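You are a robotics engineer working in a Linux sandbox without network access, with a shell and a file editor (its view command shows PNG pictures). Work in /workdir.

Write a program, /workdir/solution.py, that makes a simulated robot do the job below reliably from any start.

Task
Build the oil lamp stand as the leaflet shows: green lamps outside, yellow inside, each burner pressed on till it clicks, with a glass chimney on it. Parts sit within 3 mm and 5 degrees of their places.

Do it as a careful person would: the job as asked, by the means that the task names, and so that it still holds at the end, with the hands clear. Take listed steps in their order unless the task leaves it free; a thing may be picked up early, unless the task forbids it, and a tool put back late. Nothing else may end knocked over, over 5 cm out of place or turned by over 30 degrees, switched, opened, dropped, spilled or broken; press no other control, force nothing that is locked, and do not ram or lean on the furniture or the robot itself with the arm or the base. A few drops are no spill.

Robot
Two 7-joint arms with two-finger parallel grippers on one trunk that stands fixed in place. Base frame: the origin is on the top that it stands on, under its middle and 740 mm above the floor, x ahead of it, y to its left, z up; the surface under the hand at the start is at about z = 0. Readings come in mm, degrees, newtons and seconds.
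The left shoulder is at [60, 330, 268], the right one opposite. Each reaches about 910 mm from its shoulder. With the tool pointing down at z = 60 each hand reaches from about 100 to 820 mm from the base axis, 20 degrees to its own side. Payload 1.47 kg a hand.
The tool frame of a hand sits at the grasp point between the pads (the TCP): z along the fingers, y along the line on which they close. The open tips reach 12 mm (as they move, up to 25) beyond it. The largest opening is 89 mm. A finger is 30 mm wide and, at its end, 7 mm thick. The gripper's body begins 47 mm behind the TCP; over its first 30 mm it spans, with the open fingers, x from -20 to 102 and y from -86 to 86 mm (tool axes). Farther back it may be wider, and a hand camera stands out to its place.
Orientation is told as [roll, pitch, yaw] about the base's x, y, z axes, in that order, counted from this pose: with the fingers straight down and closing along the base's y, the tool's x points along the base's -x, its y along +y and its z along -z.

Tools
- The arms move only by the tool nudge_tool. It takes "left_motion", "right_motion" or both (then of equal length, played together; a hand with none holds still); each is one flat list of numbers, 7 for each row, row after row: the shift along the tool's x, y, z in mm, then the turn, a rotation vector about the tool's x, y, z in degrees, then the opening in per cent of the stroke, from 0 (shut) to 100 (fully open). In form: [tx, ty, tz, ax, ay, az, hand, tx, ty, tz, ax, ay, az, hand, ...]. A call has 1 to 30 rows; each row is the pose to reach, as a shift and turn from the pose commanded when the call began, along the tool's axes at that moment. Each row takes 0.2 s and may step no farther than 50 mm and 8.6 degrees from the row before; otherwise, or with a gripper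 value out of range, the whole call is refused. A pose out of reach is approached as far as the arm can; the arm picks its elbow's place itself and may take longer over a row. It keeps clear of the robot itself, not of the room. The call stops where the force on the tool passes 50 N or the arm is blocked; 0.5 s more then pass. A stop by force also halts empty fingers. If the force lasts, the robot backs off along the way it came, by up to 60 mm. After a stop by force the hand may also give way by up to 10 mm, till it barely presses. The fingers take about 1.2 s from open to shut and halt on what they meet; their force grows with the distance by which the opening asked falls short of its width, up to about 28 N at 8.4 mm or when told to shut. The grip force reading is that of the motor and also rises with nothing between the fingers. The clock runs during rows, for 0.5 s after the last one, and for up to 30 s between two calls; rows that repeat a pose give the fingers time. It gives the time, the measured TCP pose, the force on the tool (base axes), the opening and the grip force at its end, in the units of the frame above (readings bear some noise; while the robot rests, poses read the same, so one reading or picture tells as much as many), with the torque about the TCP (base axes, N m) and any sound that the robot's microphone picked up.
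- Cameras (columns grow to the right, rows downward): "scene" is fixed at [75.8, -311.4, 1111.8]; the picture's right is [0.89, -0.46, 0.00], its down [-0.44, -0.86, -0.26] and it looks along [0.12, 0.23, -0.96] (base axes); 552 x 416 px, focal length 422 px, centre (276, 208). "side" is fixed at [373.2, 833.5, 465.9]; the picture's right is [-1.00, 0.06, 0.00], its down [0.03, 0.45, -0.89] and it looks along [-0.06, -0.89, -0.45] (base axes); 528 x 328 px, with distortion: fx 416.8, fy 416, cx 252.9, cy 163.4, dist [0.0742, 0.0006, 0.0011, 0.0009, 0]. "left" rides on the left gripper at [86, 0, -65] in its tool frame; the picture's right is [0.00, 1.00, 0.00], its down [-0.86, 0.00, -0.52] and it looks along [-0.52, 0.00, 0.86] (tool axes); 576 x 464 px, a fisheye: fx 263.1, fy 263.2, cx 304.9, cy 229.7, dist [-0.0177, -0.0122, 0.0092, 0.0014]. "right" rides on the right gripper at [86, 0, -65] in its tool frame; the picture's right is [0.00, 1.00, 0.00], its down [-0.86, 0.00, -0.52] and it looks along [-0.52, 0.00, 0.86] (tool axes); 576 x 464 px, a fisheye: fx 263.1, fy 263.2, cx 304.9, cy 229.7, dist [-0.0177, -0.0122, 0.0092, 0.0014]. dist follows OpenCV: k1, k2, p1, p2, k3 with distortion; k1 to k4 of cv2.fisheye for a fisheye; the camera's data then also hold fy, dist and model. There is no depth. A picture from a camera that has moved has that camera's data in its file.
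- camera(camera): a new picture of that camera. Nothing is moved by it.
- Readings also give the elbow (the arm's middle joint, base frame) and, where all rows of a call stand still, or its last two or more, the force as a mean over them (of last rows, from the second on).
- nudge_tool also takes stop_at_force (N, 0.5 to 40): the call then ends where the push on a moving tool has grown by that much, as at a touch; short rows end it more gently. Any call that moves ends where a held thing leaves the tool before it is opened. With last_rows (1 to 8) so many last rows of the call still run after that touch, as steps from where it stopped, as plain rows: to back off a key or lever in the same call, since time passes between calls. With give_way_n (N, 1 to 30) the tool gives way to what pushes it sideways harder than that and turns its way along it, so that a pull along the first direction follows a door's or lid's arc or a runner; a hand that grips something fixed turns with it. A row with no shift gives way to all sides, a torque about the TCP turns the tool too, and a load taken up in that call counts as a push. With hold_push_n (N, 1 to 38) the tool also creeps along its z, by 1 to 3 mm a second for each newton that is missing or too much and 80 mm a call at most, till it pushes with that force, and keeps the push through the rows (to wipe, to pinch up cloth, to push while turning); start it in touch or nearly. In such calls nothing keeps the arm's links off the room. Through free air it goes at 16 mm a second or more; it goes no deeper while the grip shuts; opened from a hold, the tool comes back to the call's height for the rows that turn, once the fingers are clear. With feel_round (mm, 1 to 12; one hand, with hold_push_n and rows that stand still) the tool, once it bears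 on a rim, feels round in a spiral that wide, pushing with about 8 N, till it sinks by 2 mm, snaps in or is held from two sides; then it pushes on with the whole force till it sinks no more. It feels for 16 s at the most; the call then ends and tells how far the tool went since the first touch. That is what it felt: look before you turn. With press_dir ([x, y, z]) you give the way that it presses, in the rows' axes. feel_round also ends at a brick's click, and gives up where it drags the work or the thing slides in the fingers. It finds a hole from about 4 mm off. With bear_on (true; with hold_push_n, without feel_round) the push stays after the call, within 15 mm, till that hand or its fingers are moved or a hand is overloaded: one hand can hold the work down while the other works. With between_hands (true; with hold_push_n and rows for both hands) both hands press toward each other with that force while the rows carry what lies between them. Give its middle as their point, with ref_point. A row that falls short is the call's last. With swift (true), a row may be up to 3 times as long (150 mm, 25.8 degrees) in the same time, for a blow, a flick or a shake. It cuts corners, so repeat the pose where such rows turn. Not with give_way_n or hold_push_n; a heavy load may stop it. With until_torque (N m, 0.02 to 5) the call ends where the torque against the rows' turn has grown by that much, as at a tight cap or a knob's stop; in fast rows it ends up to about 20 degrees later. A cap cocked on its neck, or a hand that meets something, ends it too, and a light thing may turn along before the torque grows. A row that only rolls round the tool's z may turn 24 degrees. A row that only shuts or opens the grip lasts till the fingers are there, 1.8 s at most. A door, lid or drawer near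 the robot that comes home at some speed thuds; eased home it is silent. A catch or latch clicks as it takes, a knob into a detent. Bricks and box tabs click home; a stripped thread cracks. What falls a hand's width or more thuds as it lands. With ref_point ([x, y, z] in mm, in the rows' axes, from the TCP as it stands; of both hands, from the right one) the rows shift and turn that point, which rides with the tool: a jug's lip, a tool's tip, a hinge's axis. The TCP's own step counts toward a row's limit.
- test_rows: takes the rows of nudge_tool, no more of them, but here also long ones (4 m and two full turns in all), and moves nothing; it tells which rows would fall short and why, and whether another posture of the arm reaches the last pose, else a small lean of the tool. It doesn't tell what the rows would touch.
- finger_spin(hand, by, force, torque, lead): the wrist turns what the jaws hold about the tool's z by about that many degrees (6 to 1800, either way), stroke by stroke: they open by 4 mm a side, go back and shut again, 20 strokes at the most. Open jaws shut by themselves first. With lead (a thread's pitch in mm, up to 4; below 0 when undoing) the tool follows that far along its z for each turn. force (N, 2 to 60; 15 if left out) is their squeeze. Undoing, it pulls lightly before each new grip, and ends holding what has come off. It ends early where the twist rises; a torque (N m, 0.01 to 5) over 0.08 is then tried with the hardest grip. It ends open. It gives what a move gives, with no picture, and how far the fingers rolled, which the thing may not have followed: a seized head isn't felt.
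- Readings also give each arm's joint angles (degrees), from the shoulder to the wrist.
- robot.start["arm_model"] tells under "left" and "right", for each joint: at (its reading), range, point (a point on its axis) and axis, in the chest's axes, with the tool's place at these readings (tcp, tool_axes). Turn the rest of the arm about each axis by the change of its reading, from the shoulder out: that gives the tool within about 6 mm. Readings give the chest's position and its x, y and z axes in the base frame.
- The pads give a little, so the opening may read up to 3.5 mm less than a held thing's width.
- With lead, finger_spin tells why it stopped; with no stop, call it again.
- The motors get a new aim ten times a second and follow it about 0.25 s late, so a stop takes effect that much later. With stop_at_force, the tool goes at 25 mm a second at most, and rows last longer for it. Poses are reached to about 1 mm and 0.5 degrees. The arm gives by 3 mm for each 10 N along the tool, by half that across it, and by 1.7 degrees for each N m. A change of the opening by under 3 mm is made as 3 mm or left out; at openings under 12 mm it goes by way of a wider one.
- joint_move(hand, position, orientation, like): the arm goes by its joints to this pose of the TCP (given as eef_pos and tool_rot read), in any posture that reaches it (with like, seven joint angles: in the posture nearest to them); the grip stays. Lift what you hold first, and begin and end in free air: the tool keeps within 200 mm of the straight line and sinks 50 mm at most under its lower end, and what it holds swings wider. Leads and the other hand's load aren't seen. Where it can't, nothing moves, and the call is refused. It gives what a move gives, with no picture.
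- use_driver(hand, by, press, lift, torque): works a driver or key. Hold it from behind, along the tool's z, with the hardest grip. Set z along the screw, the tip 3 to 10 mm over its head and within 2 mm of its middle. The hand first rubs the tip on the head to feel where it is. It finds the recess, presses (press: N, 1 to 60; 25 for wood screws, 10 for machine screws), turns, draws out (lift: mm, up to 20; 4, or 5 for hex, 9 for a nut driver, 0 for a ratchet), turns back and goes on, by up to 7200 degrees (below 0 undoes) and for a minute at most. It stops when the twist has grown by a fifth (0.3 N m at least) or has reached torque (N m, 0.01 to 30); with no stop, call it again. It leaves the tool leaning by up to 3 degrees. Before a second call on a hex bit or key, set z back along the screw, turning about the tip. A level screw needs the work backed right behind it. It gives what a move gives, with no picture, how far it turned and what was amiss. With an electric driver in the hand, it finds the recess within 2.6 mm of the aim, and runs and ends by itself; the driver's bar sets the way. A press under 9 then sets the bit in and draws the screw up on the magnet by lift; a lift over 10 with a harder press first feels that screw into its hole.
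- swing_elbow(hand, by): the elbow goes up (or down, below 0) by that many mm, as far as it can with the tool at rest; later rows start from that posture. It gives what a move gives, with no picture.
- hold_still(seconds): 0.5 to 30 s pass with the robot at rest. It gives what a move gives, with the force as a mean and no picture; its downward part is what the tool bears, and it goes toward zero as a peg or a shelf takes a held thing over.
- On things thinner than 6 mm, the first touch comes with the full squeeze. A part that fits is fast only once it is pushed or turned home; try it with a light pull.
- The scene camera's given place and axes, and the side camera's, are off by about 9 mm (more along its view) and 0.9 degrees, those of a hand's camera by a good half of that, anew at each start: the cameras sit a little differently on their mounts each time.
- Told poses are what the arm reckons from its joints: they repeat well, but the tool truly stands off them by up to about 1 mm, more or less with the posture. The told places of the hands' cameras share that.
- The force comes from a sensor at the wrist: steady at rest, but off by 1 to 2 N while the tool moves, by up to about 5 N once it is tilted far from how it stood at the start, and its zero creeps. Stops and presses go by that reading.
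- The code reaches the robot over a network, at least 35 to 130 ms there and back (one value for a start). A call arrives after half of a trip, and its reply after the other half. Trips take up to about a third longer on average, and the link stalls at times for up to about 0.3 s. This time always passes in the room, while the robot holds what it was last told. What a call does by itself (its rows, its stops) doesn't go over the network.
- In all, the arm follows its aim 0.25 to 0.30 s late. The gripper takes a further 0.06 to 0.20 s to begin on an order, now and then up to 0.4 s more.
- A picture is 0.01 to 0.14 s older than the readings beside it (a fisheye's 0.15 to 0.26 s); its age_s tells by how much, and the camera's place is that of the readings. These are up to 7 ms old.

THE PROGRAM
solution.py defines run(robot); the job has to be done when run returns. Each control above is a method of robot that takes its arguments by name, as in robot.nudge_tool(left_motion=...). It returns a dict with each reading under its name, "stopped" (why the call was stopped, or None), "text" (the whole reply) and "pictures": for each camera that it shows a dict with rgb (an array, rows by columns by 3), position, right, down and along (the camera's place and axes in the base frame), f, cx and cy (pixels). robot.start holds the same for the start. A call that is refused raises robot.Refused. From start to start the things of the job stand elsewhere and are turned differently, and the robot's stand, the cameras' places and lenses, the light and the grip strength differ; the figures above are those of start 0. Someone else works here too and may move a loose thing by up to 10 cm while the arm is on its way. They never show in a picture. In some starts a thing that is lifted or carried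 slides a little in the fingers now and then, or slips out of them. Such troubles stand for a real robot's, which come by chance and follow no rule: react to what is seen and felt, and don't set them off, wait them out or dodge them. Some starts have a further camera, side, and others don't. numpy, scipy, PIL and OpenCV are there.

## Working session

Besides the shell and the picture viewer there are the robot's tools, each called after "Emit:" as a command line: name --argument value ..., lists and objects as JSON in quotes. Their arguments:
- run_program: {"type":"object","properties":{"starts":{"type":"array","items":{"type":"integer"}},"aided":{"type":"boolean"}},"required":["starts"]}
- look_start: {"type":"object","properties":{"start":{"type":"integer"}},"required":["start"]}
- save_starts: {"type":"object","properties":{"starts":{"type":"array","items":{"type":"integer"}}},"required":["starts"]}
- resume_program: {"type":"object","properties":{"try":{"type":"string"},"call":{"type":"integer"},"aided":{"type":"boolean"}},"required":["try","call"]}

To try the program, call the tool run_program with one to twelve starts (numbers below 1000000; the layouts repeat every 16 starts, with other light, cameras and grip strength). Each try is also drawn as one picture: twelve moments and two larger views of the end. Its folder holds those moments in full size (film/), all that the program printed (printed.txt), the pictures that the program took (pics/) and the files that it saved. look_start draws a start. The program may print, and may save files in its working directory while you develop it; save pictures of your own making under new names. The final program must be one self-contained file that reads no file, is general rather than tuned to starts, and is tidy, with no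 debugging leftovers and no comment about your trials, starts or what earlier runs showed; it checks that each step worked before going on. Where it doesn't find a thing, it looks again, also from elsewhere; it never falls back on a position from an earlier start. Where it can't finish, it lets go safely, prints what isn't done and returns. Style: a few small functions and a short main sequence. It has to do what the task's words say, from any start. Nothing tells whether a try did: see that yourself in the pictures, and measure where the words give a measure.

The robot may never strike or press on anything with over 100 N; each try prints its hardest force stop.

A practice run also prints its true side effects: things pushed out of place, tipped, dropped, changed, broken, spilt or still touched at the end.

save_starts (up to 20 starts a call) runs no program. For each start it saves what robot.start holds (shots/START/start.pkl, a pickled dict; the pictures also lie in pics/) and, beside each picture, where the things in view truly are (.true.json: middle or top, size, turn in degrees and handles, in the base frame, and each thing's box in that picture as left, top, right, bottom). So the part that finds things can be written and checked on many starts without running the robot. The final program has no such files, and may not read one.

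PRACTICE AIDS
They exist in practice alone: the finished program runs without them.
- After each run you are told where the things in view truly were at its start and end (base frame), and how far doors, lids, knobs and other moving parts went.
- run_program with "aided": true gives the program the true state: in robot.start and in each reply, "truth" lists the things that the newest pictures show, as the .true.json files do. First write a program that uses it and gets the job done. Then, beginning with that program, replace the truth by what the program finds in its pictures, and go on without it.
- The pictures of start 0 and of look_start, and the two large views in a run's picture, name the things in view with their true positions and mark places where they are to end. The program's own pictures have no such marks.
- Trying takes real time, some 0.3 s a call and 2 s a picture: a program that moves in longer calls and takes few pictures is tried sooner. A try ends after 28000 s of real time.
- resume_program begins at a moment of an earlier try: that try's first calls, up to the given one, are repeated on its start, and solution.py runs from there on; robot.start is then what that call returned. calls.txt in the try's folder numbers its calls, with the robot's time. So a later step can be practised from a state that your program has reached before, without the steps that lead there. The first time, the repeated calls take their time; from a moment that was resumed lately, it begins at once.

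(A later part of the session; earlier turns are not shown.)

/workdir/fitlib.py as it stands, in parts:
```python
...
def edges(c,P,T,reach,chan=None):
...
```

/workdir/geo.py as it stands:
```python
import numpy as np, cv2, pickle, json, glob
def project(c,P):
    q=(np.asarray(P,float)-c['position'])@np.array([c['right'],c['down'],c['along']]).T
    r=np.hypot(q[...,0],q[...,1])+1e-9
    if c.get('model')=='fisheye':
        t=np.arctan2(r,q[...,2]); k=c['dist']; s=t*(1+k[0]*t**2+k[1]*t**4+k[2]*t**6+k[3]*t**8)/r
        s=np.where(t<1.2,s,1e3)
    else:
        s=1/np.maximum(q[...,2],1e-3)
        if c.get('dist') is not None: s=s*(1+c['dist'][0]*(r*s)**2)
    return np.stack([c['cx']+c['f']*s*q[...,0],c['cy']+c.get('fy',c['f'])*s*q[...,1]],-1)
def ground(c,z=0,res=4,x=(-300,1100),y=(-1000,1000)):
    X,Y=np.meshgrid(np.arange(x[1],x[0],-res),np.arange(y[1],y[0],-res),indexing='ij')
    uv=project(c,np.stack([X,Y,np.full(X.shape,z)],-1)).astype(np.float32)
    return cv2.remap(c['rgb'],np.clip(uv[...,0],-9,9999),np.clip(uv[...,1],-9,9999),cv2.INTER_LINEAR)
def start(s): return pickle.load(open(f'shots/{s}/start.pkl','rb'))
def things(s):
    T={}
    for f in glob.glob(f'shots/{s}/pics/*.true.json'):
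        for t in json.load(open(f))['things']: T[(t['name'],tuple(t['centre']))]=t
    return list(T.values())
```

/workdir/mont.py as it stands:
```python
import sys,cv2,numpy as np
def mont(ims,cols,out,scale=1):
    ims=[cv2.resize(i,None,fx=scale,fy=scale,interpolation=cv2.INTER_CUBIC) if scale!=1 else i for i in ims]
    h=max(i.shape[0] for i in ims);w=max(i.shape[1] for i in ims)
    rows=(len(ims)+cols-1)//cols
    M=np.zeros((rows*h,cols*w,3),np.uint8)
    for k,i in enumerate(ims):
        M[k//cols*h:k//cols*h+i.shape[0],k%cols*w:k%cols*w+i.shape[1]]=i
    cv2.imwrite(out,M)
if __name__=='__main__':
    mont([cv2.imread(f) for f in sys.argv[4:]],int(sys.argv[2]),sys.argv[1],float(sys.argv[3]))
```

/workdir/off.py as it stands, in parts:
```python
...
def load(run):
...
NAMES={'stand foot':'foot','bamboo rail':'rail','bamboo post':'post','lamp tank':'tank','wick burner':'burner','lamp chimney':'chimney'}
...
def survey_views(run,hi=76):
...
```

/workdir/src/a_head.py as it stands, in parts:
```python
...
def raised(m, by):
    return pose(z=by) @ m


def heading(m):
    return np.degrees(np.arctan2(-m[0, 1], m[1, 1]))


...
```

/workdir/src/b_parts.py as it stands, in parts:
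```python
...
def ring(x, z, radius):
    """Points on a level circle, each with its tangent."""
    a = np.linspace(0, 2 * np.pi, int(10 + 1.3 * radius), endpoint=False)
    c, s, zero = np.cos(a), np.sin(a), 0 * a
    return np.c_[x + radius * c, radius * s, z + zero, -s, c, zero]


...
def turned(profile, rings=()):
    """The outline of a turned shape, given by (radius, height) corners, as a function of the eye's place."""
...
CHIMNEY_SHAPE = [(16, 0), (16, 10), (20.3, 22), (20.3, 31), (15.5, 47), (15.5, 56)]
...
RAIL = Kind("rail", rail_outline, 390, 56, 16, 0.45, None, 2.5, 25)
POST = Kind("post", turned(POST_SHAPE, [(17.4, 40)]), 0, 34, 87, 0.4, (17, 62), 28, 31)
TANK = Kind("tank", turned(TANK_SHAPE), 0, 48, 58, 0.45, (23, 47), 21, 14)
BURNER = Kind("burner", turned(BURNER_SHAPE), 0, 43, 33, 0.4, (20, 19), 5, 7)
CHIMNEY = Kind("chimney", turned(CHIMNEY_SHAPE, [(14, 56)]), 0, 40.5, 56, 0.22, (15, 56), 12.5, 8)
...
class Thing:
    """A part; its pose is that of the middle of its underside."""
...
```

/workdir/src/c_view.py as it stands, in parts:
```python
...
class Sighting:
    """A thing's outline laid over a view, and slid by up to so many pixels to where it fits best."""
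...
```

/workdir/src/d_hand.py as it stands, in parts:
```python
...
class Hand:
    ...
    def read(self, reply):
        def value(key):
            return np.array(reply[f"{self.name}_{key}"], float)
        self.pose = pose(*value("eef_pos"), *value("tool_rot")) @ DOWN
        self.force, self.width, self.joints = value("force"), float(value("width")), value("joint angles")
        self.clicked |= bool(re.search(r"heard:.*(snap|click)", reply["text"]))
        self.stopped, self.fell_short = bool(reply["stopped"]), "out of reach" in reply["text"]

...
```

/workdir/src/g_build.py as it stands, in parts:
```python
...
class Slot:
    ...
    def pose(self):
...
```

```bash
cd /workdir && cat dbg_log.py rep.py seg.sh pr.sh x.sh xbase.py off.py; cat tr.py; ls runs | tail -30
```

```text
import pickle as _pickle, traceback as _tb
np.set_printoptions(suppress=True,linewidth=200)
_N={'stand foot':'foot','bamboo rail':'rail','bamboo post':'post','lamp tank':'tank','wick burner':'burner','lamp chimney':'chimney'}
class _Rec:
    def __init__(s, robot): s._r=robot; s.start=robot.start; s.Refused=robot.Refused; s.log=[('start',{},robot.start)]; s.n=0; s.last=dict(robot.start)
    def __getattr__(s, k):
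        f=getattr(s._r,k)
        def g(**kw):
            try: rep=f(**kw)
            except s.Refused as e: print('   REFUSED',k,str(e)[:200]); raise
            s.n+=1; s.log.append((k,kw,rep)); s.last.update(rep)
            if k=='test_rows':
                if 'fall short' in rep['text']: print('   [%d]'%s.n,rep['text'][:200])
            else:
                extra=[l[:160] for l in rep['text'].split('\n') if not l.startswith(('left_','right_','chest','clock','left j','right j','stops so far','taken')) and 'as much as was asked' not in l]
                if extra: print('   [%d]'%s.n,k,extra)
            return rep
        return g
def CALL(): return '[%d t=%.0f]'%(REC.n,REC.last['clock'])
def TRUE(thing):
    T=REC.last.get('truth') or []
    if isinstance(T,dict): T=T.get('things',[])
    c=moved(thing.pose,(0,0,29.5 if thing.kind is FOOT else thing.kind.height/2))
    T=[t for t in T if _N.get(t['name'])==thing.kind.name]
    if not T: return ''
    t=min(T,key=lambda t:np.linalg.norm(c-t['centre'])); return 'err%s tilt %s'%((c-t['centre']).round(1),t.get('tilt'))
_run=run
def run(robot):
    global REC
    REC=r=_Rec(robot)
    try: _run(r)
    except Exception: print(_tb.format_exc()[-700:])
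    finally:
        _pickle.dump(r.log,open('log.pkl','wb'))
        for _ in range(30): print(' '*90)
"""terse verdict of the last N runs from log.pkl truth / printed.txt"""
import sys,glob,re,pickle,numpy as np
for d in sorted(glob.glob('runs/*'))[-int(sys.argv[1]):]:
    P=[l for l in open(d+'/printed.txt').read().split('\n') if l.strip()]
    steps=[l for l in P if '->' in l]
    print('==',d[5:],len(steps),'moves:',' '.join(re.search(r'(\w+) \[[^\]]*\] ->',l)[1][0]+(l.split('plans')[1].split() or ['NONE'])[0].split(':')[0].replace('l0','L').replace('r0','R') for l in steps))
    for l in P:
        if re.search(r'Looking|Not done|Error|Trouble|NoWay|REFUSED|thud|stopped|out of reach|fall short|left the',l): print('   ',l.strip()[:170])
#!/bin/bash
# seg.sh RUN pattern before after : terse part of the print
grep -v '^ *$' /workdir/runs/$1*/printed.txt | sed -E 's/-0\. /0 /g; s/-0\.\]/0]/g; s/\. / /g; s/\.\]/]/g; s/ +/ /g; s/\[ /[/g; s/ \]/]/g; s/ tilt 0//; s/ t=[0-9]+//' | grep -E -m${5:-9} -B$3 -A$4 -- "$2" | cut -c1-210
#!/bin/bash
# pr.sh N : terse print of the last N runs
cd /workdir
for d in $(ls -d runs/* | tail -${1:-1}); do echo "== $d"; grep -v '^ *$' $d/printed.txt | sed -E 's/-0\. /0 /g; s/-0\.\]/0]/g; s/\. / /g; s/\.\]/]/g; s/ +/ /g; s/\[ /[/g; s/ \]/]/g; s/ tilt 0//; s/ t=[0-9]+//' | cut -c1-${2:-330}; done
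#!/bin/bash
cd /workdir; cat src/*.py xbase.py $1 dbg_log.py > solution.py
def mk(robot,name):
    h=Hand.__new__(Hand); h.robot=robot; h.name=name; h.side=1 if name=='left' else -1; h.shoulder=np.array([60,330*h.side,268.]); h.mount=np.zeros(6); h.held=None; h.opening=0; h.clicked=False
    h.read(robot.hold_still(seconds=0.5)); h.aim=h.pose; h.opening=h.width; return h
def st(h,tag=''):
    r=REC.last; T=[(t['name'][-4:-2],*map(int,t['centre']),t['tilt']) for t in r.get('truth',[]) if t['centre'][2]>60]
    print(tag,h.pose[:3,3].round(1),h.force,' '.join('%s%d,%d,%d/%d'%t for t in T))
def bad(): return 'thud' in REC.last['text'] or 'passed its limit' in REC.last['text']
def along(x,z,yaw,w,y=0): return pose(432,32,0,yaw=96)@pose(x,y,z+tip_reach(w),yaw=yaw)@DOWN
def go(h,ps,**o):
    h.read(h.robot.nudge_tool(**h.rows(ps),**o)); h.aim=ps[-1] if not h.stopped else h.pose
def where(h,tag):
    h.robot.camera(camera='scene'); print(tag,h.pose[:3,3].round(1),h.force,' '.join('%s%d,%d,%d/%d'%(t['name'][-4:-2],*t['centre'],t['tilt']) for t in REC.last['truth'] if t['centre'][2]>60 or 'tank' in t['name']))
def bear(hand,limit):
    start, rest, steer = hand.pose, hand.force, np.zeros(3)
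    slant = 0.4 * unit((hand.shoulder - start[:3, 3]) * (1, 1, 0))
    for _ in range(40):
        force, drift = hand.force - rest, (hand.pose - start)[:3, 3]
        if force[2] > limit: break
        if force[2] > 1: steer += (0.2 * force - 0.4 * drift) * (1, 1, 0)
        spring = max(hand.pose[2, 3] - hand.aim[2, 3], 0)
        spring += min(1 + 0.3 * spring, 2.5)
        hand.play([pose(*steer + spring * slant + (0, 0, drift[2] - spring)) @ start] * 2)
def hover(h,tool,z=300):
    q=h.polar_of(tool); p=h.polar(); q[2]=z
    for k in (1,2): h.swing(p+(q-p)*k/2)
import pickle,glob,sys,time,json
import geo
from mont import mont
exec(''.join(open(f).read() for f in sorted(glob.glob('src/*.py'))))
np.set_printoptions(suppress=True,linewidth=170)
class Rb: pass
def load(run):
    L=pickle.load(open(glob.glob(f'runs/{run}*/log.pkl')[0],'rb')); r=Rb(); r.start=L[0][2]
    H={n:Hand(r,n) for n in('left','right')}; V=[]
    for i,l in enumerate(L):
        if 'left_eef_pos' in l[2]:
            for h in H.values(): h.read(l[2])
        if l[0]=='camera' and l[1]['camera'] in H:
            n=l[1]['camera']; v=View(l[2]['pictures'][n],H[n]); v.i=i; V.append(v)
    return L,list(H.values()),V
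def draw(thing,view,scale=3,pad=12):
    s=Sighting(thing,view); uv=s.uv
    lo=np.clip(uv.min(0)-pad,0,[575,463]).astype(int); hi=np.clip(uv.max(0)+pad,0,[575,463]).astype(int)
    im=cv2.resize(view.picture['rgb'][lo[1]:hi[1],lo[0]:hi[0],::-1],None,fx=scale,fy=scale,interpolation=cv2.INTER_CUBIC)
    for p in (uv-lo+.5)*scale-.5: cv2.circle(im,tuple(np.round(p*16).astype(int)),12,(0,0,255),-1,cv2.LINE_AA,4)
    return im
NAMES={'stand foot':'foot','bamboo rail':'rail','bamboo post':'post','lamp tank':'tank','wick burner':'burner','lamp chimney':'chimney'}
def TRUE(t): return ''
def CALL(): return ''
def leaflet(L,H):
    r=Rb(); r.start=L[0][2]; hs=[Hand(r,n) for n in('left','right')]; P=r.start['pictures']
    return find_leaflet([View(P['scene'])]+[View(P[h.name],h) for h in hs])
def true_room(s):
    st=geo.start(s); r=Rb(); r.start=st; H=[Hand(r,n) for n in('left','right')]
    room=Room(H,leaflet([(0,0,st)],H)); K={k.name:k for k in(FOOT,RAIL,POST,TANK,BURNER,CHIMNEY)}
    for t in geo.things(s):
        th=Thing(K[NAMES[t['name']]],pose(*t['centre'][:2],yaw=t['yaw'] if t['size'][0]>200 else 0))
        if th.kind is FOOT: room.built=[th]+[Thing(PEG,th.pose@pose(x,0,FOOT_TOP)) for x in PEGS]
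        else: room.loose.append(th)
    return room
def survey_views(run,hi=76):
    L=pickle.load(open(glob.glob(f'runs/{run}*/log.pkl')[0],'rb')); r=Rb(); r.start=L[0][2]
    H={n:Hand(r,n) for n in('left','right')}; V=[]
    P=open(glob.glob(f'runs/{run}*/printed.txt')[0]).read()
    for h,m in zip(H.values(),re.findall(r'mount \[([^\]]*)\]',P)): h.mount=np.array(m.split(),float)
    for i,l in enumerate(L[:hi]):
        if 'left_eef_pos' in l[2]:
            for h in H.values(): h.read(l[2])
        if l[0]=='camera' and l[1]['camera'] in H:
            n=l[1]['camera']; v=View(l[2]['pictures'][n],H[n]); v.i=i; V.append(v)
    return L,list(H.values()),V
import pickle,sys,glob,numpy as np
L=pickle.load(open(glob.glob(f'runs/{sys.argv[1]}*/log.pkl')[0],'rb')); a,b=int(sys.argv[2]),int(sys.argv[3]); names=sys.argv[4:]
for i in range(a,b+1):
    k,kw,r=L[i]; T=r.get('truth') or []
    hn='left' if 'left_motion' in kw or 'left' in (kw.get('hand'),kw.get('camera')) else 'right'
    print(i,k[:5],len(kw.get(hn+'_motion',[]))//7,r.get('clock'),*[str(r.get(hn+x)).replace(' ','') for x in('_eef_pos','_force','_width')],' '.join('%s%d,%d,%d/%d'%(t['name'].split()[-1][:2],*t['centre'],t['tilt']) for t in T if any(n in t['name'] for n in names) and (t['centre'][2]>60 or 'all' in names)))
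027_start20
028_start19
028_start20
028_start21
028_start22
029_start18
030_start18
031_start32
031_start33
031_start34
031_start35
031_start37
031_start39
031_start40
031_start41
032_start32
033_start32
034_start18
035_start18
036_start18
037_start18
038_start18
039_start18
040_start32
041_start32
042_start32
043_start18
044_start18
045_start18
046_start18
```

View /workdir/start0/pics/000_scene.png

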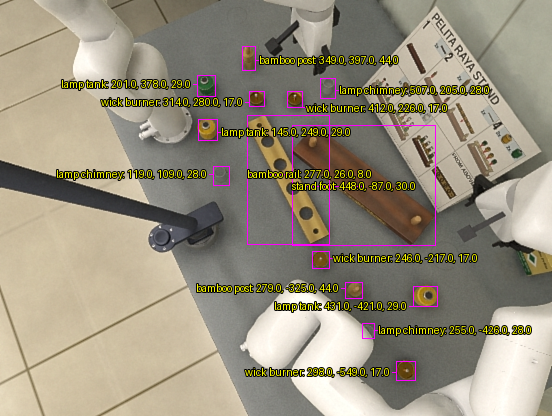

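```bash
cd /workdir && ./seg.sh 031_start34 "^rail" 0 32 1; echo ......; ./seg.sh 031_start41 "^chimney" 0 24 4 | head -120
```

```text
rail [294 128] -> [431 33 90] [163] plans l0:7 r0:8
 see rail [-0.2 0 0 0 0 -0.1] 0.98 err[-0.1 0.5 0] [173]
 grip 56.0 [-0.2 0 0.4] [176]
 see rail [0.1 0.2 0.6 0 0.1 -0.1] 0.97 err[0.1 0.6 0.6] [178]
 see rail [-0.3 0.2 -5.1 0 0.1 -0.1] 0.86 err[0.1 0 0.8] [184]
 slid [-0.4 0 -5.6 0 0 0]
 see post [-0.2 0.1 0 0 0 0] 0.66 err[-0.3 0 -0.5] [184]
 see post [0.2 0.5 0 0 0 0] 0.6 err[-0.1 -0.1 -0.5] [184]
 touch [0.9 -0.5 -4.3 -0.1 -0.1 -0.2] [-0.1 -0.1 -1.7] [187]
 [0 0 0] [0 0 0] [0 0 0]
 [-0.3 0.2 -1] [-0.8 0.8 -0.6] [-0.3 -0.1 1.6]
 [-0.2 0 -2.1] [-0.8 0.8 -0.6] [-0.4 0.5 4.1]
 [-0.4 0.2 -3.6] [-0.7 0.8 -0.6] [-2.1 2.1 8.2]
Looking again: the rail doesn't go onto its seat.
 see rail [0.6 0.2 -3.5 0 0 -0.1] 0.91 err[-0.1 0.1 0.4] [197]
 slid [0.6 0 -4.1 0 -0.1 0]
 touch [0.4 -0.6 0 0.1 0 -0.2] [-0.1 0 -1.9] [200]
 see rail [-0.2 -0.2 0.3 -0.2 0.1 -0.2] 0.97 err[-0.2 -0.2 0.3] [204]
 rail [294.7 126.8] 88.7 0.96 err[-0.3 -0.2 0] [array([5.15, 0.25, 1 , -0.09, 0.14, 0.64]), array([4.07, -0.73, 9.85, 0.09, 0.15, -0.1])]
 leaflet [0 0 0 0 0 0] 0.76 foot [431.2 32.4] 96.1 0.38 err[0.2 0.4 -0.5]
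tay 176 -24 0.80, tay 470 294 0.78, tag 389 600 0.74, tag 515 -316 0.71, bu 474 489 0.69, bu 344 441 0.63, bu 175 -404 0.60, bu 100 -121 0.59, ch 211 379 0.37, ch 494 -221 0.36, ch 122 170 0.33, ch 87 -225 0.29
rail [295 127] -> [432 32 90] [281] plans l0:7 r0:8
 see rail [0 0 0 0 0 0] 0.97 err[-0.3 -0.2 0] [288]
 grip 56.0 [-0.1 0.1 0] [291]
 see rail [0.4 0.2 0.7 0 0.1 -0.1] 0.97 err[-0.3 0.1 0.7] [293]
 see rail [-0.2 0.2 -5.2 0 0.1 -0.1] 0.86 err[0.2 -0.4 1.3] [299]
 slid [-0.5 0 -6 0 0 0]
 see post [0.1 0.1 0 0 0 0] 0.66 err[0 -0.1 -0.5] [299]
 see post [0.2 -0.6 0 0 0 0] 0.58 err[-0.3 -0.4 -0.5] [299]
 touch [-0.4 0.2 -0.4 0 0.2 0] [0.3 0 -1.2] [302]
 see rail [0.9 0.2 0.5 -0.2 0.1 0] 0.94 err[-0.2 0.4 0.5] [306]
tank [389 600] -> [419 149 92] [306] plans l0:6 l15:11
 see tank [-0.4 0 0 0 0 0] 0.78 err[-0.4 -0.3 0] [313]
......
chimney [496 280] -> [403 54 155] [448] plans l0:7 l15:12
 see chimney [-0.5 1 0 0 0 0] 0.48 err[-0.7 1.1 0] [458]
 grip 38.9 [-0.9 -0.4 -0.2] [461]
 see chimney [-2.6 0.2 0.3 0 1.5 0] 0.31 err[-0.1 -0.7 0.3] [463]
 see chimney [-0.5 -0.9 0.8 0 0.2 0] 0.28 err[1.8 0.2 0.4] [469]
 slid [2.1 -1.1 0.5 0 -1.3 0]
 see burner [-0.9 -0.4 0 0 0 0] 0.69 err[0 0.2 0.8] [469]
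 touch [-0.4 -0.2 -7 0.4 0 -0.3] [-0.9 -0.1 0.2] [472]
 [0 0 0] [0 0 0] [0 0 0]
 [-0.3 0.3 -1] [0.1 0.6 -0.1] [-0.3 -0.2 1.6]
 [-0.8 0.3 -2.3] [-0.1 0.4 -0.1] [0 0.7 3.2]
 [-1.2 0.7 -3.9] [-0.3 0.6 -0.2] [0.1 -0.2 4.2]
 [-1.7 0.9 -6] [-0.3 0.6 -0.2] [-0.1 1.2 9.1]
Looking again: the chimney doesn't go onto its seat.
 see chimney [-3.3 1.9 -0.9 0 1.6 0] 0.31 err[-0.9 0.2 -1] [483]
 slid [-0.6 1.7 -1.2 0 0.2 0]
 touch [0 -0.6 -0.7 0.1 -0.1 0] [-1 0 -1.2] [486]
 see chimney [-2.7 0 -0.8 0.5 -1.2 0] 0.46 err[0.1 0.4 -0.8] [490]
 leaflet [0 1 0 0 0 0] 0.72 foot [399.7 -62.6] 88.1 0.25 err[0.7 0.4 -0.5]
ch 497 279 0.41, ch 239 204 0.36, ch 288 -331 0.32, ch 539 -228 0.28, cl [-16 882] 33cl [730 -468] 48cl [754 -542] 26
chimney [497 279] -> [403 53 155] [567] plans l0:7 l15:12
 see chimney [-0.8 0.6 0 0 0 0] 0.48 err[-0.4 1.5 0] [574]
 grip 39.1 [-1 -0.4 -0.2] [577]
 see chimney [-1.4 0.9 -0.3 0 0.3 0] 0.34 err[-1.1 0 -0.3] [579]
 see chimney [-0.7 0.3 0.5 0 0 0] 0.25 err[-0.2 0.4 0.1] [585]
 slid [0.6 -0.5 0.8 0 -0.3 0]
 see burner [-0.6 0.7 0 0 0 0] 0.7 err[0.7 -0.1 0.8] [585]
 touch [0.6 0 0.1 0.3 -0.2 0] [-0.5 -0.3 0] [588]
 see chimney [-0.7 -1.3 -0.8 -0.3 0 0] 0.56 err[-0.4 -1.6 1.5] [592]
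chimney [239 204] -> [402 -23 155] [592] plans l0:7 r0:7
 see chimney [-0.6 1.2 0 0 0 0] 0.44 err[-0.4 1.2 0] [598]
 grip 40.3 [-0.9 -0.6 0.1] [601]
 see chimney [-2.6 0.2 1.4 0 1.1 0] 0.38 err[-0.9 -0.6 1.4] [603]
 see chimney [0.6 -1 0.5 0 -0.1 0] 0.36 err[1.5 1.3 -0.1] tilt 1 [609]
 slid [3.2 -1.3 -0.8 0 -1.1 0]
 see burner [-1.2 0.1 0 0 0 0] 0.71 err[0.1 0.4 0.8] [609]
 touch [0.6 -1.4 -5.4 -0.1 -0.1 0.2] [-0.5 -0.5 0.2] [612]
 [0 0 0] [0 0 0] [0 0 0]
 [-0.3 0.3 -1] [-0.1 0.9 0.1] [-0.1 -0.3 1.8]
 [-0.7 0.3 -2.3] [-0.3 0.8 0.1] [0.5 0.4 3.5]
 [-0.9 0.5 -4.1] [-0.3 0.6 0.1] [-0.4 1.4 6.8]
 [-1.5 1.2 -6.3] [-0.3 0.7 0] [-0.8 1.2 9.5]
Looking again: the chimney doesn't go onto its seat.
 see chimney [-1.5 0.9 0.1 0 1.4 0] 0.36 err[1.1 2.5 -0.5] tilt 1 [624]
 slid [1.1 0.7 -1.2 0 0.3 0]
 touch [-0.2 -0.6 -0.4 0.1 -0.1 0] [-0.5 0 -0.4] [627]
 see chimney [-1.9 2.2 -1.5 1.5 -0.9 0] 0.45 err[0.3 2.5 -1.5] [631]
 leaflet [0 0 0 0 0 0] 0.72 foot [399.8 -63] 88.1 0.24 err[0.8 0 -0.5]
ch 238 201 0.37, ch 288 -331 0.32, ch 539 -228 0.27, cl [-24 882] 25cl [732 -469] 49cl [752 -538] 26
chimney [238 201] -> [402 -24 155] [708] plans l0:7 r0:7
 see chimney [-0.7 -0.5 0 0 0 0] 0.43 err[0.1 -0.3 0] [715]
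 grip 40.3 [-0.9 -0.5 0.1] [718]
 see chimney [-0.4 -0.9 1.2 0 0.7 0] 0.44 err[0.8 -0.6 1.2] [720]
 see chimney [-0.1 0.5 1.6 0 -0.1 0] 0.42 err[-0.9 -0.6 1.4] [726]
 slid [0.4 1.4 0.4 0 -0.7 0]
 see burner [-0.2 0.3 0 0 0 0] 0.67 err[-0.2 -0.1 0.8] [726]
 touch [0 0.1 -0.2 -0.1 -0.2 -0.2] [-0.7 -0.3 -0.8] [729]
 see chimney [-1.3 -0.9 -0.3 -0.4 0.6 0] 0.6 err[-0.1 -1.1 2] [733]
chimney [539 -228] -> [400 -102 155] [733] plans r0:7 l15:23
 see chimney [0.7 -0.1 0 0 0 0] 0.36 err[0.8 0.6 0] [743]
 grip 39.6 [0.1 0.3 0.2] [746]
 see chimney [-0.3 1.3 0.9 0 0.7 0] 0.28 err[2 -0.1 0.9] [748]
 see chimney [-0.2 0.2 0.8 0 0.7 0] 0.25 err[-0.2 0.4 0.7] [754]
 slid [0.1 -1.1 -0.1 0 0 0]
 see burner [-1.2 -0.1 0 0 0 0] 0.63 err[0.6 0.9 0.8] [754]
 touch [0.1 0.5 0.3 -0.2 -0.1 0] [0.4 0.1 -0.1] [757]
 see chimney [0.6 -0.5 0.3 -0.1 0 0] 0.52 err[-0.1 0.3 2.6] [761]
chimney [288 -331] -> [397 -180 155] [761] plans r0:6 l0:14
 see chimney [-0.2 1.1 0 0 0 0] 0.38 err[0.6 0.8 0] [767]
 grip 40.8 [-0.2 0 0.5] [770]
 see chimney [-1.1 0.8 1.1 0 -0.2 0] 0.34 err[1.3 1.8 1.1] [772]
 see chimney [1.7 -0.2 1.2 0 -0.7 0] 0.15 err[-0.1 0.1 1.4] [778]
Looking again: the chimney is not where it was.
 see chimney [1 0.3 0.2 0 0.5 0] 0.27 err[0 0.1 -0.1] [786]
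```

```bash
cd /workdir && for d in runs/02[78]* runs/031*; do echo -n "${d:5} "; grep -A8 '^rail' $d/printed.txt | grep slid | tr -s ' ' | tr '\n' ' '; echo; done; cat > t15.py <<'E'
from off import *
L=pickle.load(open(glob.glob('runs/031_start41/log.pkl')[0],'rb'))
ims=[]
for i in (458,463,469,772,778,754):
    p=list(L[i][2]['pictures'].values())[0]['rgb']
    ims.append(cv2.resize(p[150:400,180:430,::-1],None,fx=2,fy=2,interpolation=cv2.INTER_CUBIC))
cv2.imwrite('v/a.png',np.vstack([np.hstack(ims[:3]),np.hstack(ims[3:])]))
E
python3 t15.py
```

```text
027_start18  slid [ 0.1 0. -0.1 -0. 0. 0. ] 
027_start19  slid [ 0.1 -0. -0. 0. -0. -0. ] 
027_start20  slid [ 0.1 -0. 0. 0. -0. -0. ] 
028_start19  slid [ 0.1 -0. -0. -0. -0. -0. ] 
028_start20  slid [ 0.1 -0. -0. 0. -0. 0. ] 
028_start21  slid [-0. -0. -0. -0. -0. -0.] 
028_start22  slid [ 0.2 -0. -0.1 0. 0. 0. ] 
031_start32  slid [-0. 0. -0. -0. -0. 0.] 
031_start33  slid [ 0.3 -0. -0.1 0. -0. -0. ] 
031_start34  slid [-0.4 -0. -5.6 -0. -0. 0. ]  slid [-0.5 -0. -6. -0. -0. 0. ] 
031_start35 
031_start37  slid [ 0.1 0. -0.1 -0. 0. 0. ] 
031_start39  slid [ 0.1 0. -0. -0. -0. -0. ] 
031_start40  slid [-0. -0. -5.2 -0. 0. 0.1] 
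031_start41  slid [ 0.2 -0. -0.1 0. 0. 0. ] 
```

View /workdir/v/a.png

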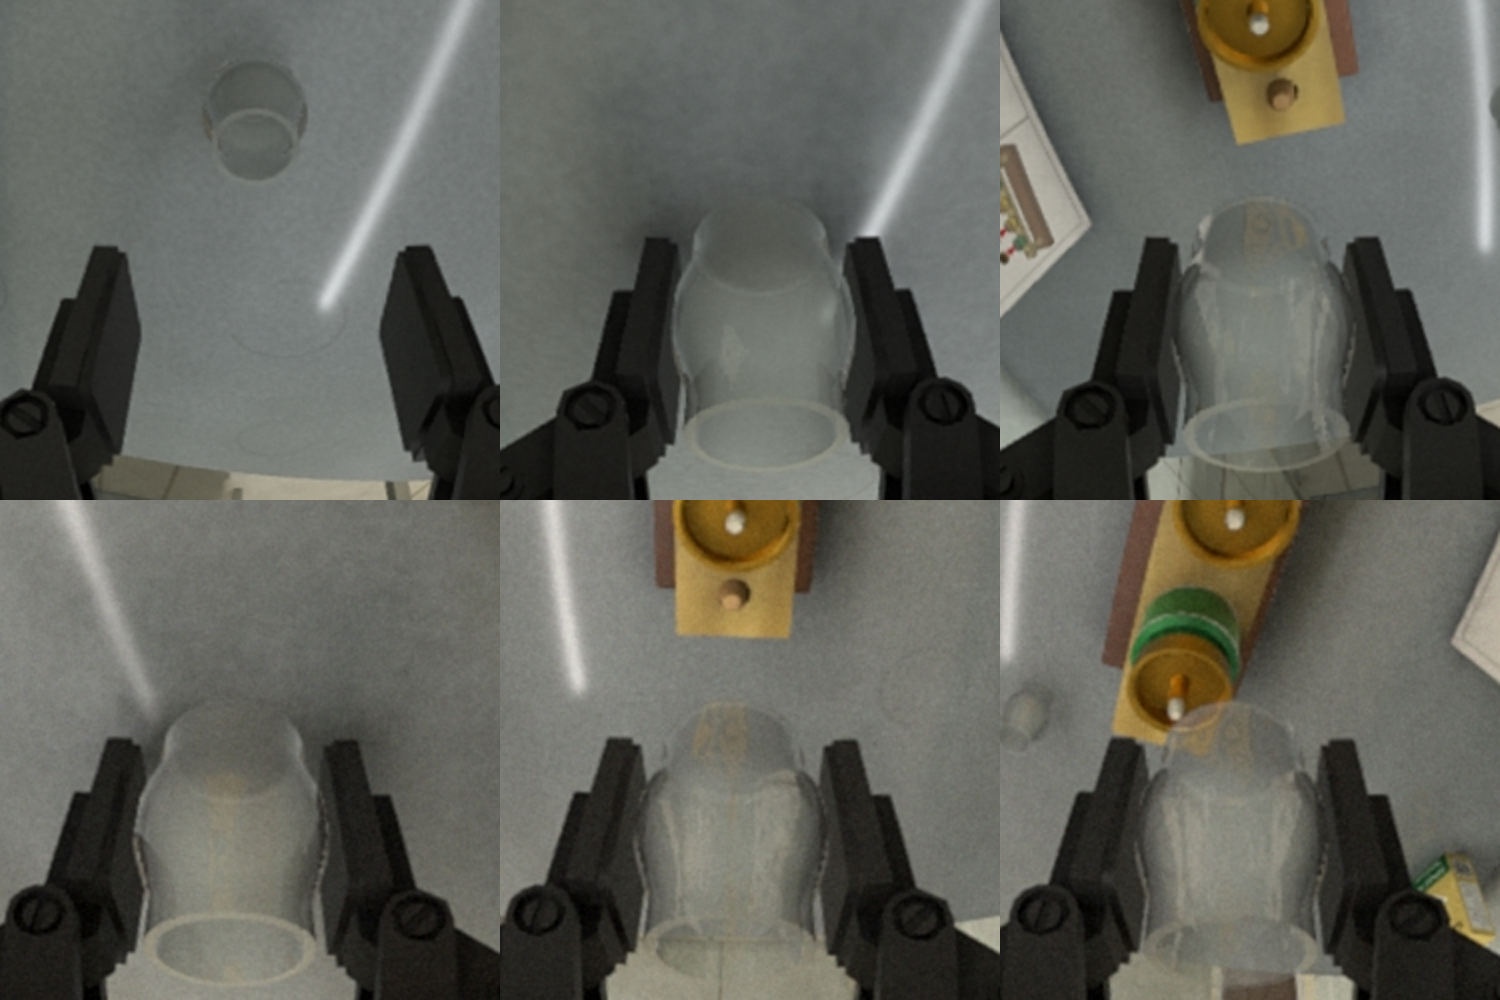

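```bash
cd /workdir && cat > t16.py <<'E'
import glob,re,numpy as np
for d in sorted(glob.glob('runs/02[78]*')+glob.glob('runs/031*')):
    P=open(d+'/printed.txt').read().split('\n'); n=0
    for a,b in zip(P,P[1:]):
        if 'slid' in b:
            v=np.array(re.search(r'\[(.*)\]',b)[1].split(),float); n+=1
            if np.abs(v).max()>1 and 'chimney' not in a: print(d[5:],a.split()[1],v,a[a.index(']')+1:])
    print(d[5:],n)
E
python3 t16.py; ./seg.sh 031_start34 "^tank" 0 12 9 | tail -60 | cut -c1-130
```

```text
027_start18 tank [-0.1  0.   1.1 -0.  -1.7 -0. ]  0.71 err[ 0.6 -0.8  2. ] tilt 0 [244 t=367]
027_start18 tank [ 0.4 -0.1  0.1  0.  -1.1 -0. ]  0.71 err[0.  1.  1.2] tilt 0 [273 t=411]
027_start18 9
027_start19 tank [ 0.3  0.1  0.7 -0.  -1.1 -0. ]  0.66 err[-0.1  0.4  1.5] tilt 0 [251 t=368]
027_start19 burner [ 0.1 -0.1 -1.2  0.   1.3 -0. ]  0.55 err[ 0.2  0.4 -0.1] tilt 0 [300 t=434]
027_start19 burner [ 0.3 -0.  -1.6  0.   2.6  0. ]  0.67 err[-0.4 -0.6 -0.8] tilt 0 [466 t=670]
027_start19 12
027_start20 5
028_start19 burner [-0.7  0.1  1.3 -0.  -1.9  0. ]  0.55 err[ 0.5  0.4 -0.2] tilt 0 [431 t=629]
028_start19 burner [ 0.1 -0.  -1.4  0.   2.8  0. ]  0.66 err[ 0.1 -0.6 -0.7] tilt 0 [468 t=679]
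028_start19 16
028_start20 5
028_start21 tank [ 1.  -0.1 -0.9 -0.  -1.9  0. ]  0.65 err[-0.8  0.9  0.6] tilt 0 [264 t=386]
tank [389 600] -> [419 149 92] [306] plans l0:6 l15:11
 see tank [-0.4 0 0 0 0 0] 0.78 err[-0.4 -0.3 0] [313]
 grip 47.6 [0.4 0.2 0.2] [316]
 see tank [0.7 0.3 0.9 0 -1.5 0] 0.7 err[-0.4 0.5 0.9] [318]
 see tank [1 0.3 -1.6 0 -0.9 0] 0.68 err[0.3 1.1 0.4] [325]
 slid [0.3 0 -2.5 0 0.6 0]
 see rail [0.9 0.1 0 0 0 0] 0.95 err[-0.1 0.4 0] [325]
 touch [0.1 0.1 -9 0.1 -0.3 -0.4] [0.1 0.3 0.2] [328]
 [0 0 0] [0 0 0] [0 0 0]
 [-0.4 0.2 -1] [0.2 -0.2 -0.1] [0.2 -0.1 1.8]
 [-0.8 0.5 -2.3] [0 0.1 -0.2] [0.5 -1.4 3.4]
 [-1.3 0.4 -3.9] [0 0 -0.2] [0.3 0.6 5.5]
 [-2 0.9 -6] [0 0.1 -0.3] [-0.3 0 10.4]Traceback (most recent call last):
  File "/workdir/t16.py", line 6, in <module>
    v=np.array(re.search(r'\[(.*)\]',b)[1].split(),float); n+=1
               ~~~~~~~~~~~~~~~~~~~~~~~~^^^
TypeError: 'NoneType' object is not subscriptable
```

```bash
cd /workdir && sed -i "s/if 'slid' in b:/if b.strip().startswith('slid'):/; s/>1 and/>2 and/" t16.py; python3 t16.py | grep -v '^02[78]' ; grep -h -i 'slid\|slip' runs/0[23]*/printed.txt | grep -v '^ *slid' | sort | uniq -c | cut -c1-250;  ./seg.sh 031_start34 "^tank" 0 30 1 | tail -18 | cut -c1-130; python3 tr.py 031_start34 318 346 tank
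```

```text
031_start32 11
031_start33 8
031_start34 post [-0.  -0.1 -2.1  0.   0.1  0. ]  0.64 err[-0.2  0.4  0.6] tilt 0 [156 t=242]
031_start34 rail [-0.4 -0.  -5.6 -0.  -0.   0. ]  0.86 err[0.1 0.  0.8] tilt 0 [184 t=287]
031_start34 rail [ 0.6 -0.  -4.1 -0.  -0.1 -0. ]  0.91 err[-0.1  0.1  0.4] tilt 0 [197 t=310]
031_start34 rail [-0.5 -0.  -6.  -0.  -0.   0. ]  0.86 err[ 0.2 -0.4  1.3] tilt 0 [299 t=461]
031_start34 tank [ 0.3 -0.  -2.5 -0.   0.6  0. ]  0.68 err[0.3 1.1 0.4] tilt 0 [325 t=503]
031_start34 6
031_start35 1
031_start37 tank [ 1.  -0.   0.6  0.  -2.1  0. ]  0.67 err[-0.3  1.1  0.2] tilt 0 [264 t=381]
031_start37 11
031_start39 10
031_start40 rail [-0.  -0.  -5.2 -0.   0.   0.1]  0.9 err[-0.9 -0.5 -0.3] tilt 0 [187 t=275]
031_start40 burner [-0.4  0.1  1.3  0.  -2.3  0. ]  0.53 err[-0.9  0.4 -0.3] tilt 0 [353 t=497]
031_start40 9
031_start41 21
      1     return inv(view.tool) @ locate(Thing(hand.held.kind, view.tool @ hand.grip), view, IN_HAND, slide)
 see tank [1 0.3 -1.6 0 -0.9 0] 0.68 err[0.3 1.1 0.4] [325]
 slid [0.3 0 -2.5 0 0.6 0]
 see rail [0.9 0.1 0 0 0 0] 0.95 err[-0.1 0.4 0] [325]
 touch [0.1 0.1 -9 0.1 -0.3 -0.4] [0.1 0.3 0.2] [328]
 [0 0 0] [0 0 0] [0 0 0]
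 [-0.4 0.2 -1] [0.2 -0.2 -0.1] [0.2 -0.1 1.8]
 [-0.8 0.5 -2.3] [0 0.1 -0.2] [0.5 -1.4 3.4]
 [-1.3 0.4 -3.9] [0 0 -0.2] [0.3 0.6 5.5]
 [-2 0.9 -6] [0 0.1 -0.3] [-0.3 0 10.4]
Looking again: the tank doesn't go onto its seat.
 see tank [-2.9 -1.4 -1.8 0 1.2 0] 0.23 err[2.5 0.1 11.8] [340]
Looking again: the tank is not where it was.
 see tank [-3.8 -0.1 -0.6 0 1.2 0] 0.26 err[2.4 -1.9 12.7] [346]
Looking again: the tank is not where it was.
 see tank [-3.8 -0.3 -0.4 0 -0.3 0] 0.24 err[3.4 -1.1 13.2] [352]
Looking again: the tank is not where it was.
 see tank [-3.5 -0.8 -1 0 0.7 0] 0.24 err[2.7 -0.8 12.1] [358]
Looking again: the tank is not where it was.
318 camer 0 None None None None 
319 nudge 7 496.1 [388.5,598.9,153.7] [0.4,0.0,-0.6] 47.2 ta389,599,137/0
320 nudge 3 497.5 [387.9,599.7,218.6] [0.4,0.3,-0.9] 47.2 ta388,599,202/0
321 joint 0 499.3 [460.5,392.6,218.3] [0.6,0.2,-0.6] 47.2 ta461,392,202/0
322 joint 0 501.5 [419.5,189.8,218.5] [0.2,0.3,-0.7] 47.2 ta419,189,202/0
323 test_ 4 None None None None ta420,189,202/0
324 hold_ 0 502.7 [175.3,-529.6,339.8] [0.4,-0.1,-0.3] 53.6 ta419,189,202/0
325 camer 0 None None None None ta419,189,202/0
326 nudge 3 505.0 [418.1,148.6,218.5] [0.4,0.1,-0.5] 47.2 ta418,148,202/0
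327 nudge 6 506.9 [417.7,149.9,153.1] [0.5,0.0,-0.7] 47.2 ta418,150,130/0
328 nudge 12 509.3 [418.4,149.7,144.4] [0.1,0.3,0.2] 47.2 ta418,150,121/1
329 nudge 2 510.4 [418.6,149.5,144.3] [0.3,0.2,2.0] 47.2 ta419,149,121/0
330 nudge 2 511.4 [418.4,149.8,144.2] [0.6,-1.1,3.6] 47.2 ta418,149,121/0
331 nudge 2 512.5 [418.4,149.7,144.2] [0.4,0.9,5.7] 47.2 ta418,149,121/0
332 nudge 2 513.6 [418.4,149.8,144.1] [-0.2,0.3,10.6] 47.2 ta418,149,121/0
333 nudge 3 515.0 [418.0,149.9,144.2] [0.6,0.2,0.5] 47.2 ta418,150,121/0
334 nudge 7 517.0 [418.6,150.1,244.9] [0.2,0.1,-0.9] 47.2 ta418,150,222/0
335 joint 0 518.6 [461.4,394.8,244.1] [-0.2,0.3,-0.6] 47.2 ta462,394,221/0
336 joint 0 521.0 [355.3,618.7,243.9] [0.4,0.0,-0.9] 46.8 ta356,619,216/0
337 nudge 5 523.5 [352.6,621.2,127.0] [0.3,0.1,-0.7] 46.8 ta353,621,99/0
338 test_ 4 None None None None ta353,621,99/0
339 hold_ 0 524.8 [175.3,-529.5,339.8] [0.4,0.0,-0.2] 53.6 ta353,621,99/0
340 camer 0 None None None None ta353,621,99/0
341 nudge 7 527.0 [352.3,620.7,227.4] [0.5,0.0,-0.6] 46.8 ta353,620,200/0
342 joint 0 528.1 [354.4,620.1,226.9] [0.3,-0.2,-0.8] 46.8 ta355,620,199/0
343 nudge 4 529.6 [353.4,619.6,126.4] [0.4,0.2,-0.5] 46.8 ta354,620,99/0
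344 test_ 4 None None None None ta354,620,99/0
345 hold_ 0 530.9 [175.3,-529.5,339.8] [0.4,0.0,-0.2] 53.6 ta354,620,99/0
346 camer 0 None None None None ta354,620,99/0
```

```bash
cd /workdir && python3 tr.py 031_start35 116 126 post all | cut -c1-170; python3 tr.py 028_start21 364 372 burner all | cut -c1-190; python3 - <<'E'
import pickle
for r,rng in (('031_start35',range(119,126)),('028_start21',range(366,372))):
    L=pickle.load(open(f'/workdir/runs/{r}/log.pkl','rb'))
    for i in rng:
        t=[l for l in L[i][2]['text'].split('\n') if not l.startswith(('left_','right_','chest','clock','left j','right j'))]
        print(r,i,t)
E
```

```text
116 nudge 1 178.6 [285.7,-109.4,162.1] [-0.2,0.0,0.0] 54.0 po285,-110,44/0 po411,-617,44/0
117 hold_ 0 179.6 [285.7,-109.4,162.2] [-0.1,0.1,0.1] 54.0 po285,-110,44/0 po411,-617,44/0
118 camer 0 None None None None po285,-110,44/0 po411,-617,44/0
119 nudge 3 181.0 [285.6,-109.5,122.0] [0.0,0.0,0.4] 54.0 po285,-110,44/0 po411,-617,44/0
120 nudge 8 184.6 [285.6,-109.5,52.1] [0.0,0.0,0.2] 54.0 po285,-110,44/0 po411,-617,44/0
121 nudge 1 186.0 [285.6,-109.4,52.1] [0.1,0.2,0.2] 34.4 po286,-109,44/0 po411,-617,44/0
122 hold_ 0 187.1 [285.6,-109.4,52.1] [0.2,0.0,0.4] 34.4 po286,-109,44/0 po411,-617,44/0
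123 camer 0 None None None None po286,-109,44/0 po411,-617,44/0
124 nudge 7 188.8 [285.9,-109.6,153.2] [-0.1,0.7,0.0] 0.0 po336,-75,26/77 po411,-617,44/0
125 nudge 1 189.6 [175.3,528.8,340.2] [0.6,0.3,0.2] 88.8 po333,-70,26/78 po411,-617,44/0
126 nudge 1 190.4 [175.3,528.8,340.2] [0.5,0.4,0.3] 88.8 po333,-70,26/78 po411,-617,44/0
364 camer 0 None None None None bu474,279,17/0 bu565,-434,17/0 bu400,60,160/0 bu502,-247,17/0
365 nudge 3 510.9 [474.2,281.0,98.2] [0.1,-0.2,0.3] 62.7 bu474,279,17/0 bu565,-434,17/0 bu400,60,160/0 bu502,-247,17/0
366 nudge 8 514.5 [474.7,280.7,29.0] [0.1,-0.1,0.5] 62.7 bu474,279,17/0 bu565,-434,17/0 bu400,60,160/0 bu502,-247,17/0
367 nudge 1 516.5 [474.8,280.7,29.2] [0.0,0.1,0.9] 42.3 bu474,279,17/0 bu565,-434,17/0 bu400,60,160/0 bu502,-247,17/0
368 hold_ 0 517.6 [175.3,-528.5,340.1] [-0.3,0.1,0.3] 58.5 bu474,279,17/0 bu565,-434,17/0 bu400,60,160/0 bu502,-247,17/0
369 camer 0 None None None None bu474,279,17/0 bu565,-434,17/0 bu400,60,160/0 bu502,-247,17/0
370 nudge 7 519.4 [474.6,280.7,134.6] [-0.3,0.2,0.5] 14.0 bu507,313,15/145 bu565,-434,17/0 bu400,60,160/0 bu502,-247,17/0
371 nudge 1 520.6 [474.5,280.7,134.6] [-0.2,-0.1,0.5] 24.1 bu507,314,15/144 bu565,-434,17/0 bu400,60,160/0 bu502,-247,17/0
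372 nudge 7 522.6 [474.4,280.6,234.8] [-0.1,0.2,0.4] 24.1 bu507,314,15/144 bu565,-434,17/0 bu400,60,160/0 bu502,-247,17/0
031_start35 119 []
031_start35 120 []
031_start35 121 []
031_start35 122 []
031_start35 123 ['taken']
031_start35 124 ['stopped in row 6 (right hand): the held thing left the tool; the commanded pose is now the measured one']
031_start35 125 []
028_start21 366 []
028_start21 367 []
028_start21 368 []
028_start21 369 ['taken']
028_start21 370 ['stopped in row 6 (left hand): the held thing left the tool; the commanded pose is now the measured one']
028_start21 371 []
```

```bash
cd /workdir && cat > t17.py <<'E'
from off import *
K={k.name:k for k in(RAIL,POST,TANK,BURNER,CHIMNEY)}
res={}
for run in sorted(glob.glob('runs/031*')+glob.glob('runs/028*')):
    L,H,V=survey_views(run[5:],2000)
    for v in V:
        r=L[v.i-1][2]; w=r[v.hand.name+'_width']
        for t in L[v.i][2].get('truth',[]):
            k=K.get(NAMES.get(t['name']))
            if k and abs(w-k.width)<4 and np.linalg.norm(np.array(t['centre'])-v.tool[:3,3])<45 and t['tilt']<3:
                p=pose(*np.array(t['centre'])-(0,0,k.height/2),yaw=heading(v.tool))
                ds=np.arange(-20,20.1,.5)
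                sc=np.array([Sighting(Thing(k,raised(p,d)),v,1).score for d in ds])
                b=ds[sc.argmax()]
                res.setdefault(k.name,[]).append((b,sc.max(),sc[abs(ds-b)>5].max()))
for k,r in res.items():
    r=np.array(r); print(k,len(r),'dz',np.percentile(r[:,0],[0,10,50,90,100]),'score',np.percentile(r[:,1],[0,50]).round(2),'margin',np.percentile(r[:,1]-r[:,2],[0,10,50]).round(2))
print(np.array(res['chimney']).round(2).T)
E
python3 t17.py
```

```text
post 47 dz [-1.  -0.5  0.   0.5  1.5] score [0.53 0.62] margin [0.27 0.29 0.32]
rail 25 dz [-0.5 -0.5  0.   0.8  1.5] score [0.69 0.87] margin [0.49 0.56 0.64]
tank 81 dz [-0.5 -0.5  0.   0.5  1.5] score [0.51 0.64] margin [0.24 0.3  0.39]
burner 54 dz [-2.   -1.35  0.    1.    2.5 ] score [0.47 0.6 ] margin [0.2  0.27 0.34]
chimney 23 dz [-0.5  0.   1.   9.  11. ] score [0.17 0.3 ] margin [0.01 0.03 0.16]
[[-0.5   0.    0.    0.5   0.    1.    1.    1.    1.5   0.5   1.    1.    0.5  11.    0.    1.    9.    0.    0.    9.    0.    1.   10.  ]
 [ 0.34  0.3   0.27  0.33  0.27  0.38  0.38  0.3   0.43  0.41  0.28  0.24  0.33  0.17  0.29  0.32  0.18  0.3   0.31  0.19  0.33  0.32  0.17]
 [ 0.16  0.2   0.18  0.16  0.2   0.22  0.13  0.28  0.21  0.14  0.1   0.13  0.15  0.16  0.18  0.15  0.17  0.17  0.14  0.14  0.17  0.13  0.14]]
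```

```bash
cd /workdir && cat > t18.py <<'E'
from off import *
from collections import defaultdict
acc=defaultdict(list)
class KK: pass
def sc(edges,p,v):
    k=CHIMNEY._replace(outline=lambda eye:edges(eye)); s=Sighting(Thing(k,p),v)
    return s.score if s.share>.3 else np.nan
def sil(prof):
    f=turned(prof)
    def g(eye):
        e=f(eye); return e[abs(e[:,5])>.3]
    return g
rings={f'r{r}z{z}':(lambda eye,r=r,z=z:ring(0,z,r)) for r,z in[(16,0),(14.5,0),(16,10),(20.3,22),(20.3,26),(20.3,31),(15.5,47),(15.5,56),(14,56),(13.5,56),(13,56)]}
rings['sil']=sil(CHIMNEY_SHAPE); rings['all']=CHIMNEY.outline
for run in sorted(glob.glob('runs/031*')):
    L,H,V=survey_views(run[5:],2000)
    for v in V:
        for t in L[v.i][2].get('truth',[]):
            if t['name']=='lamp chimney' and t['tilt']<3:
                c=np.array(t['centre']); d=np.linalg.norm(c-v.told[:3,3])
                cat='hand' if d<130 else ('near' if d<280 else 'far' if d<420 else None)
                if c[2]>170 and cat!='hand': cat=cat and 'lamp'
                if not cat: continue
                p=pose(*c-(0,0,28))
                for n,e in rings.items(): acc[n,cat].append(sc(e,p,v))
for n in rings: print(n.ljust(10),*['%s %d %.2f'%(c,np.isfinite(acc[n,c]).sum(),np.nanmean(acc[n,c])) for c in('hand','near','far','lamp')])
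E
python3 t18.py 2>&1 | grep -v Warn
```

```text
r16z0      hand 38 0.21 near 141 0.21 far 511 0.23 lamp 84 0.29
r14.5z0    hand 38 0.20 near 140 0.18 far 511 0.18 lamp 84 0.31
r16z10     hand 38 0.06 near 139 0.10 far 500 0.10 lamp 83 0.24
r20.3z22   hand 37 0.10 near 136 0.24 far 494 0.27 lamp 81 0.30
r20.3z26   hand 37 0.10 near 134 0.28 far 491 0.30 lamp 81 0.30
r20.3z31   hand 37 0.09 near 134 0.28 far 487 0.29 lamp 77 0.32
r15.5z47   hand 36 -0.04 near 128 0.07 far 462 0.13 lamp 77 0.12
r15.5z56   hand 32 0.35 near 120 0.47 far 453 0.39 lamp 77 0.39
r14z56     hand 32 0.40 near 120 0.47 far 454 0.40 lamp 77 0.37
r13.5z56   hand 32 0.41 near 117 0.54 far 452 0.45 lamp 76 0.38
r13z56     hand 32 0.39 near 120 0.58 far 455 0.49 lamp 77 0.38
sil        hand 31 0.38 near 133 0.45 far 496 0.42 lamp 78 0.50
all        hand 37 0.26 near 133 0.37 far 487 0.35 lamp 77 0.39
```

```bash
cd /workdir && sed -i 's/for r,z in\[(16,0).*\]}/for r,z in[(r,56) for r in(12,12.5,13,15,15.5,16,16.5,17)]+[(r,0) for r in (13,15.5,16.5,17)]+[(15.5,55),(15.5,57),(13,55),(13,57)]}/' t18.py && python3 t18.py 2>&1 | grep -v Warn
```

```text
r12z56     hand 32 0.18 near 117 0.41 far 455 0.49 lamp 75 0.29
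r12.5z56   hand 32 0.31 near 120 0.53 far 455 0.50 lamp 77 0.35
r13z56     hand 32 0.39 near 120 0.58 far 455 0.49 lamp 77 0.38
r15z56     hand 33 0.40 near 120 0.46 far 455 0.39 lamp 77 0.38
r15.5z56   hand 32 0.35 near 120 0.47 far 453 0.39 lamp 77 0.39
r16z56     hand 33 0.26 near 120 0.44 far 454 0.38 lamp 77 0.36
r16.5z56   hand 34 0.19 near 120 0.33 far 454 0.35 lamp 77 0.29
r17z56     hand 34 0.11 near 121 0.20 far 456 0.29 lamp 77 0.20
r13z0      hand 38 0.03 near 140 0.07 far 512 0.08 lamp 83 0.22
r15.5z0    hand 38 0.23 near 140 0.22 far 511 0.22 lamp 84 0.30
r16.5z0    hand 38 0.23 near 141 0.20 far 514 0.23 lamp 84 0.27
r17z0      hand 38 0.24 near 142 0.18 far 515 0.23 lamp 84 0.25
r15.5z55   hand 33 0.22 near 121 0.43 far 455 0.40 lamp 77 0.32
r15.5z57   hand 32 0.38 near 118 0.45 far 453 0.36 lamp 77 0.42
r13z55     hand 33 0.20 near 121 0.50 far 455 0.47 lamp 77 0.32
r13z57     hand 32 0.42 near 120 0.57 far 454 0.48 lamp 77 0.40
sil        hand 31 0.38 near 133 0.45 far 496 0.42 lamp 78 0.50
all        hand 37 0.26 near 133 0.37 far 487 0.35 lamp 77 0.39
```

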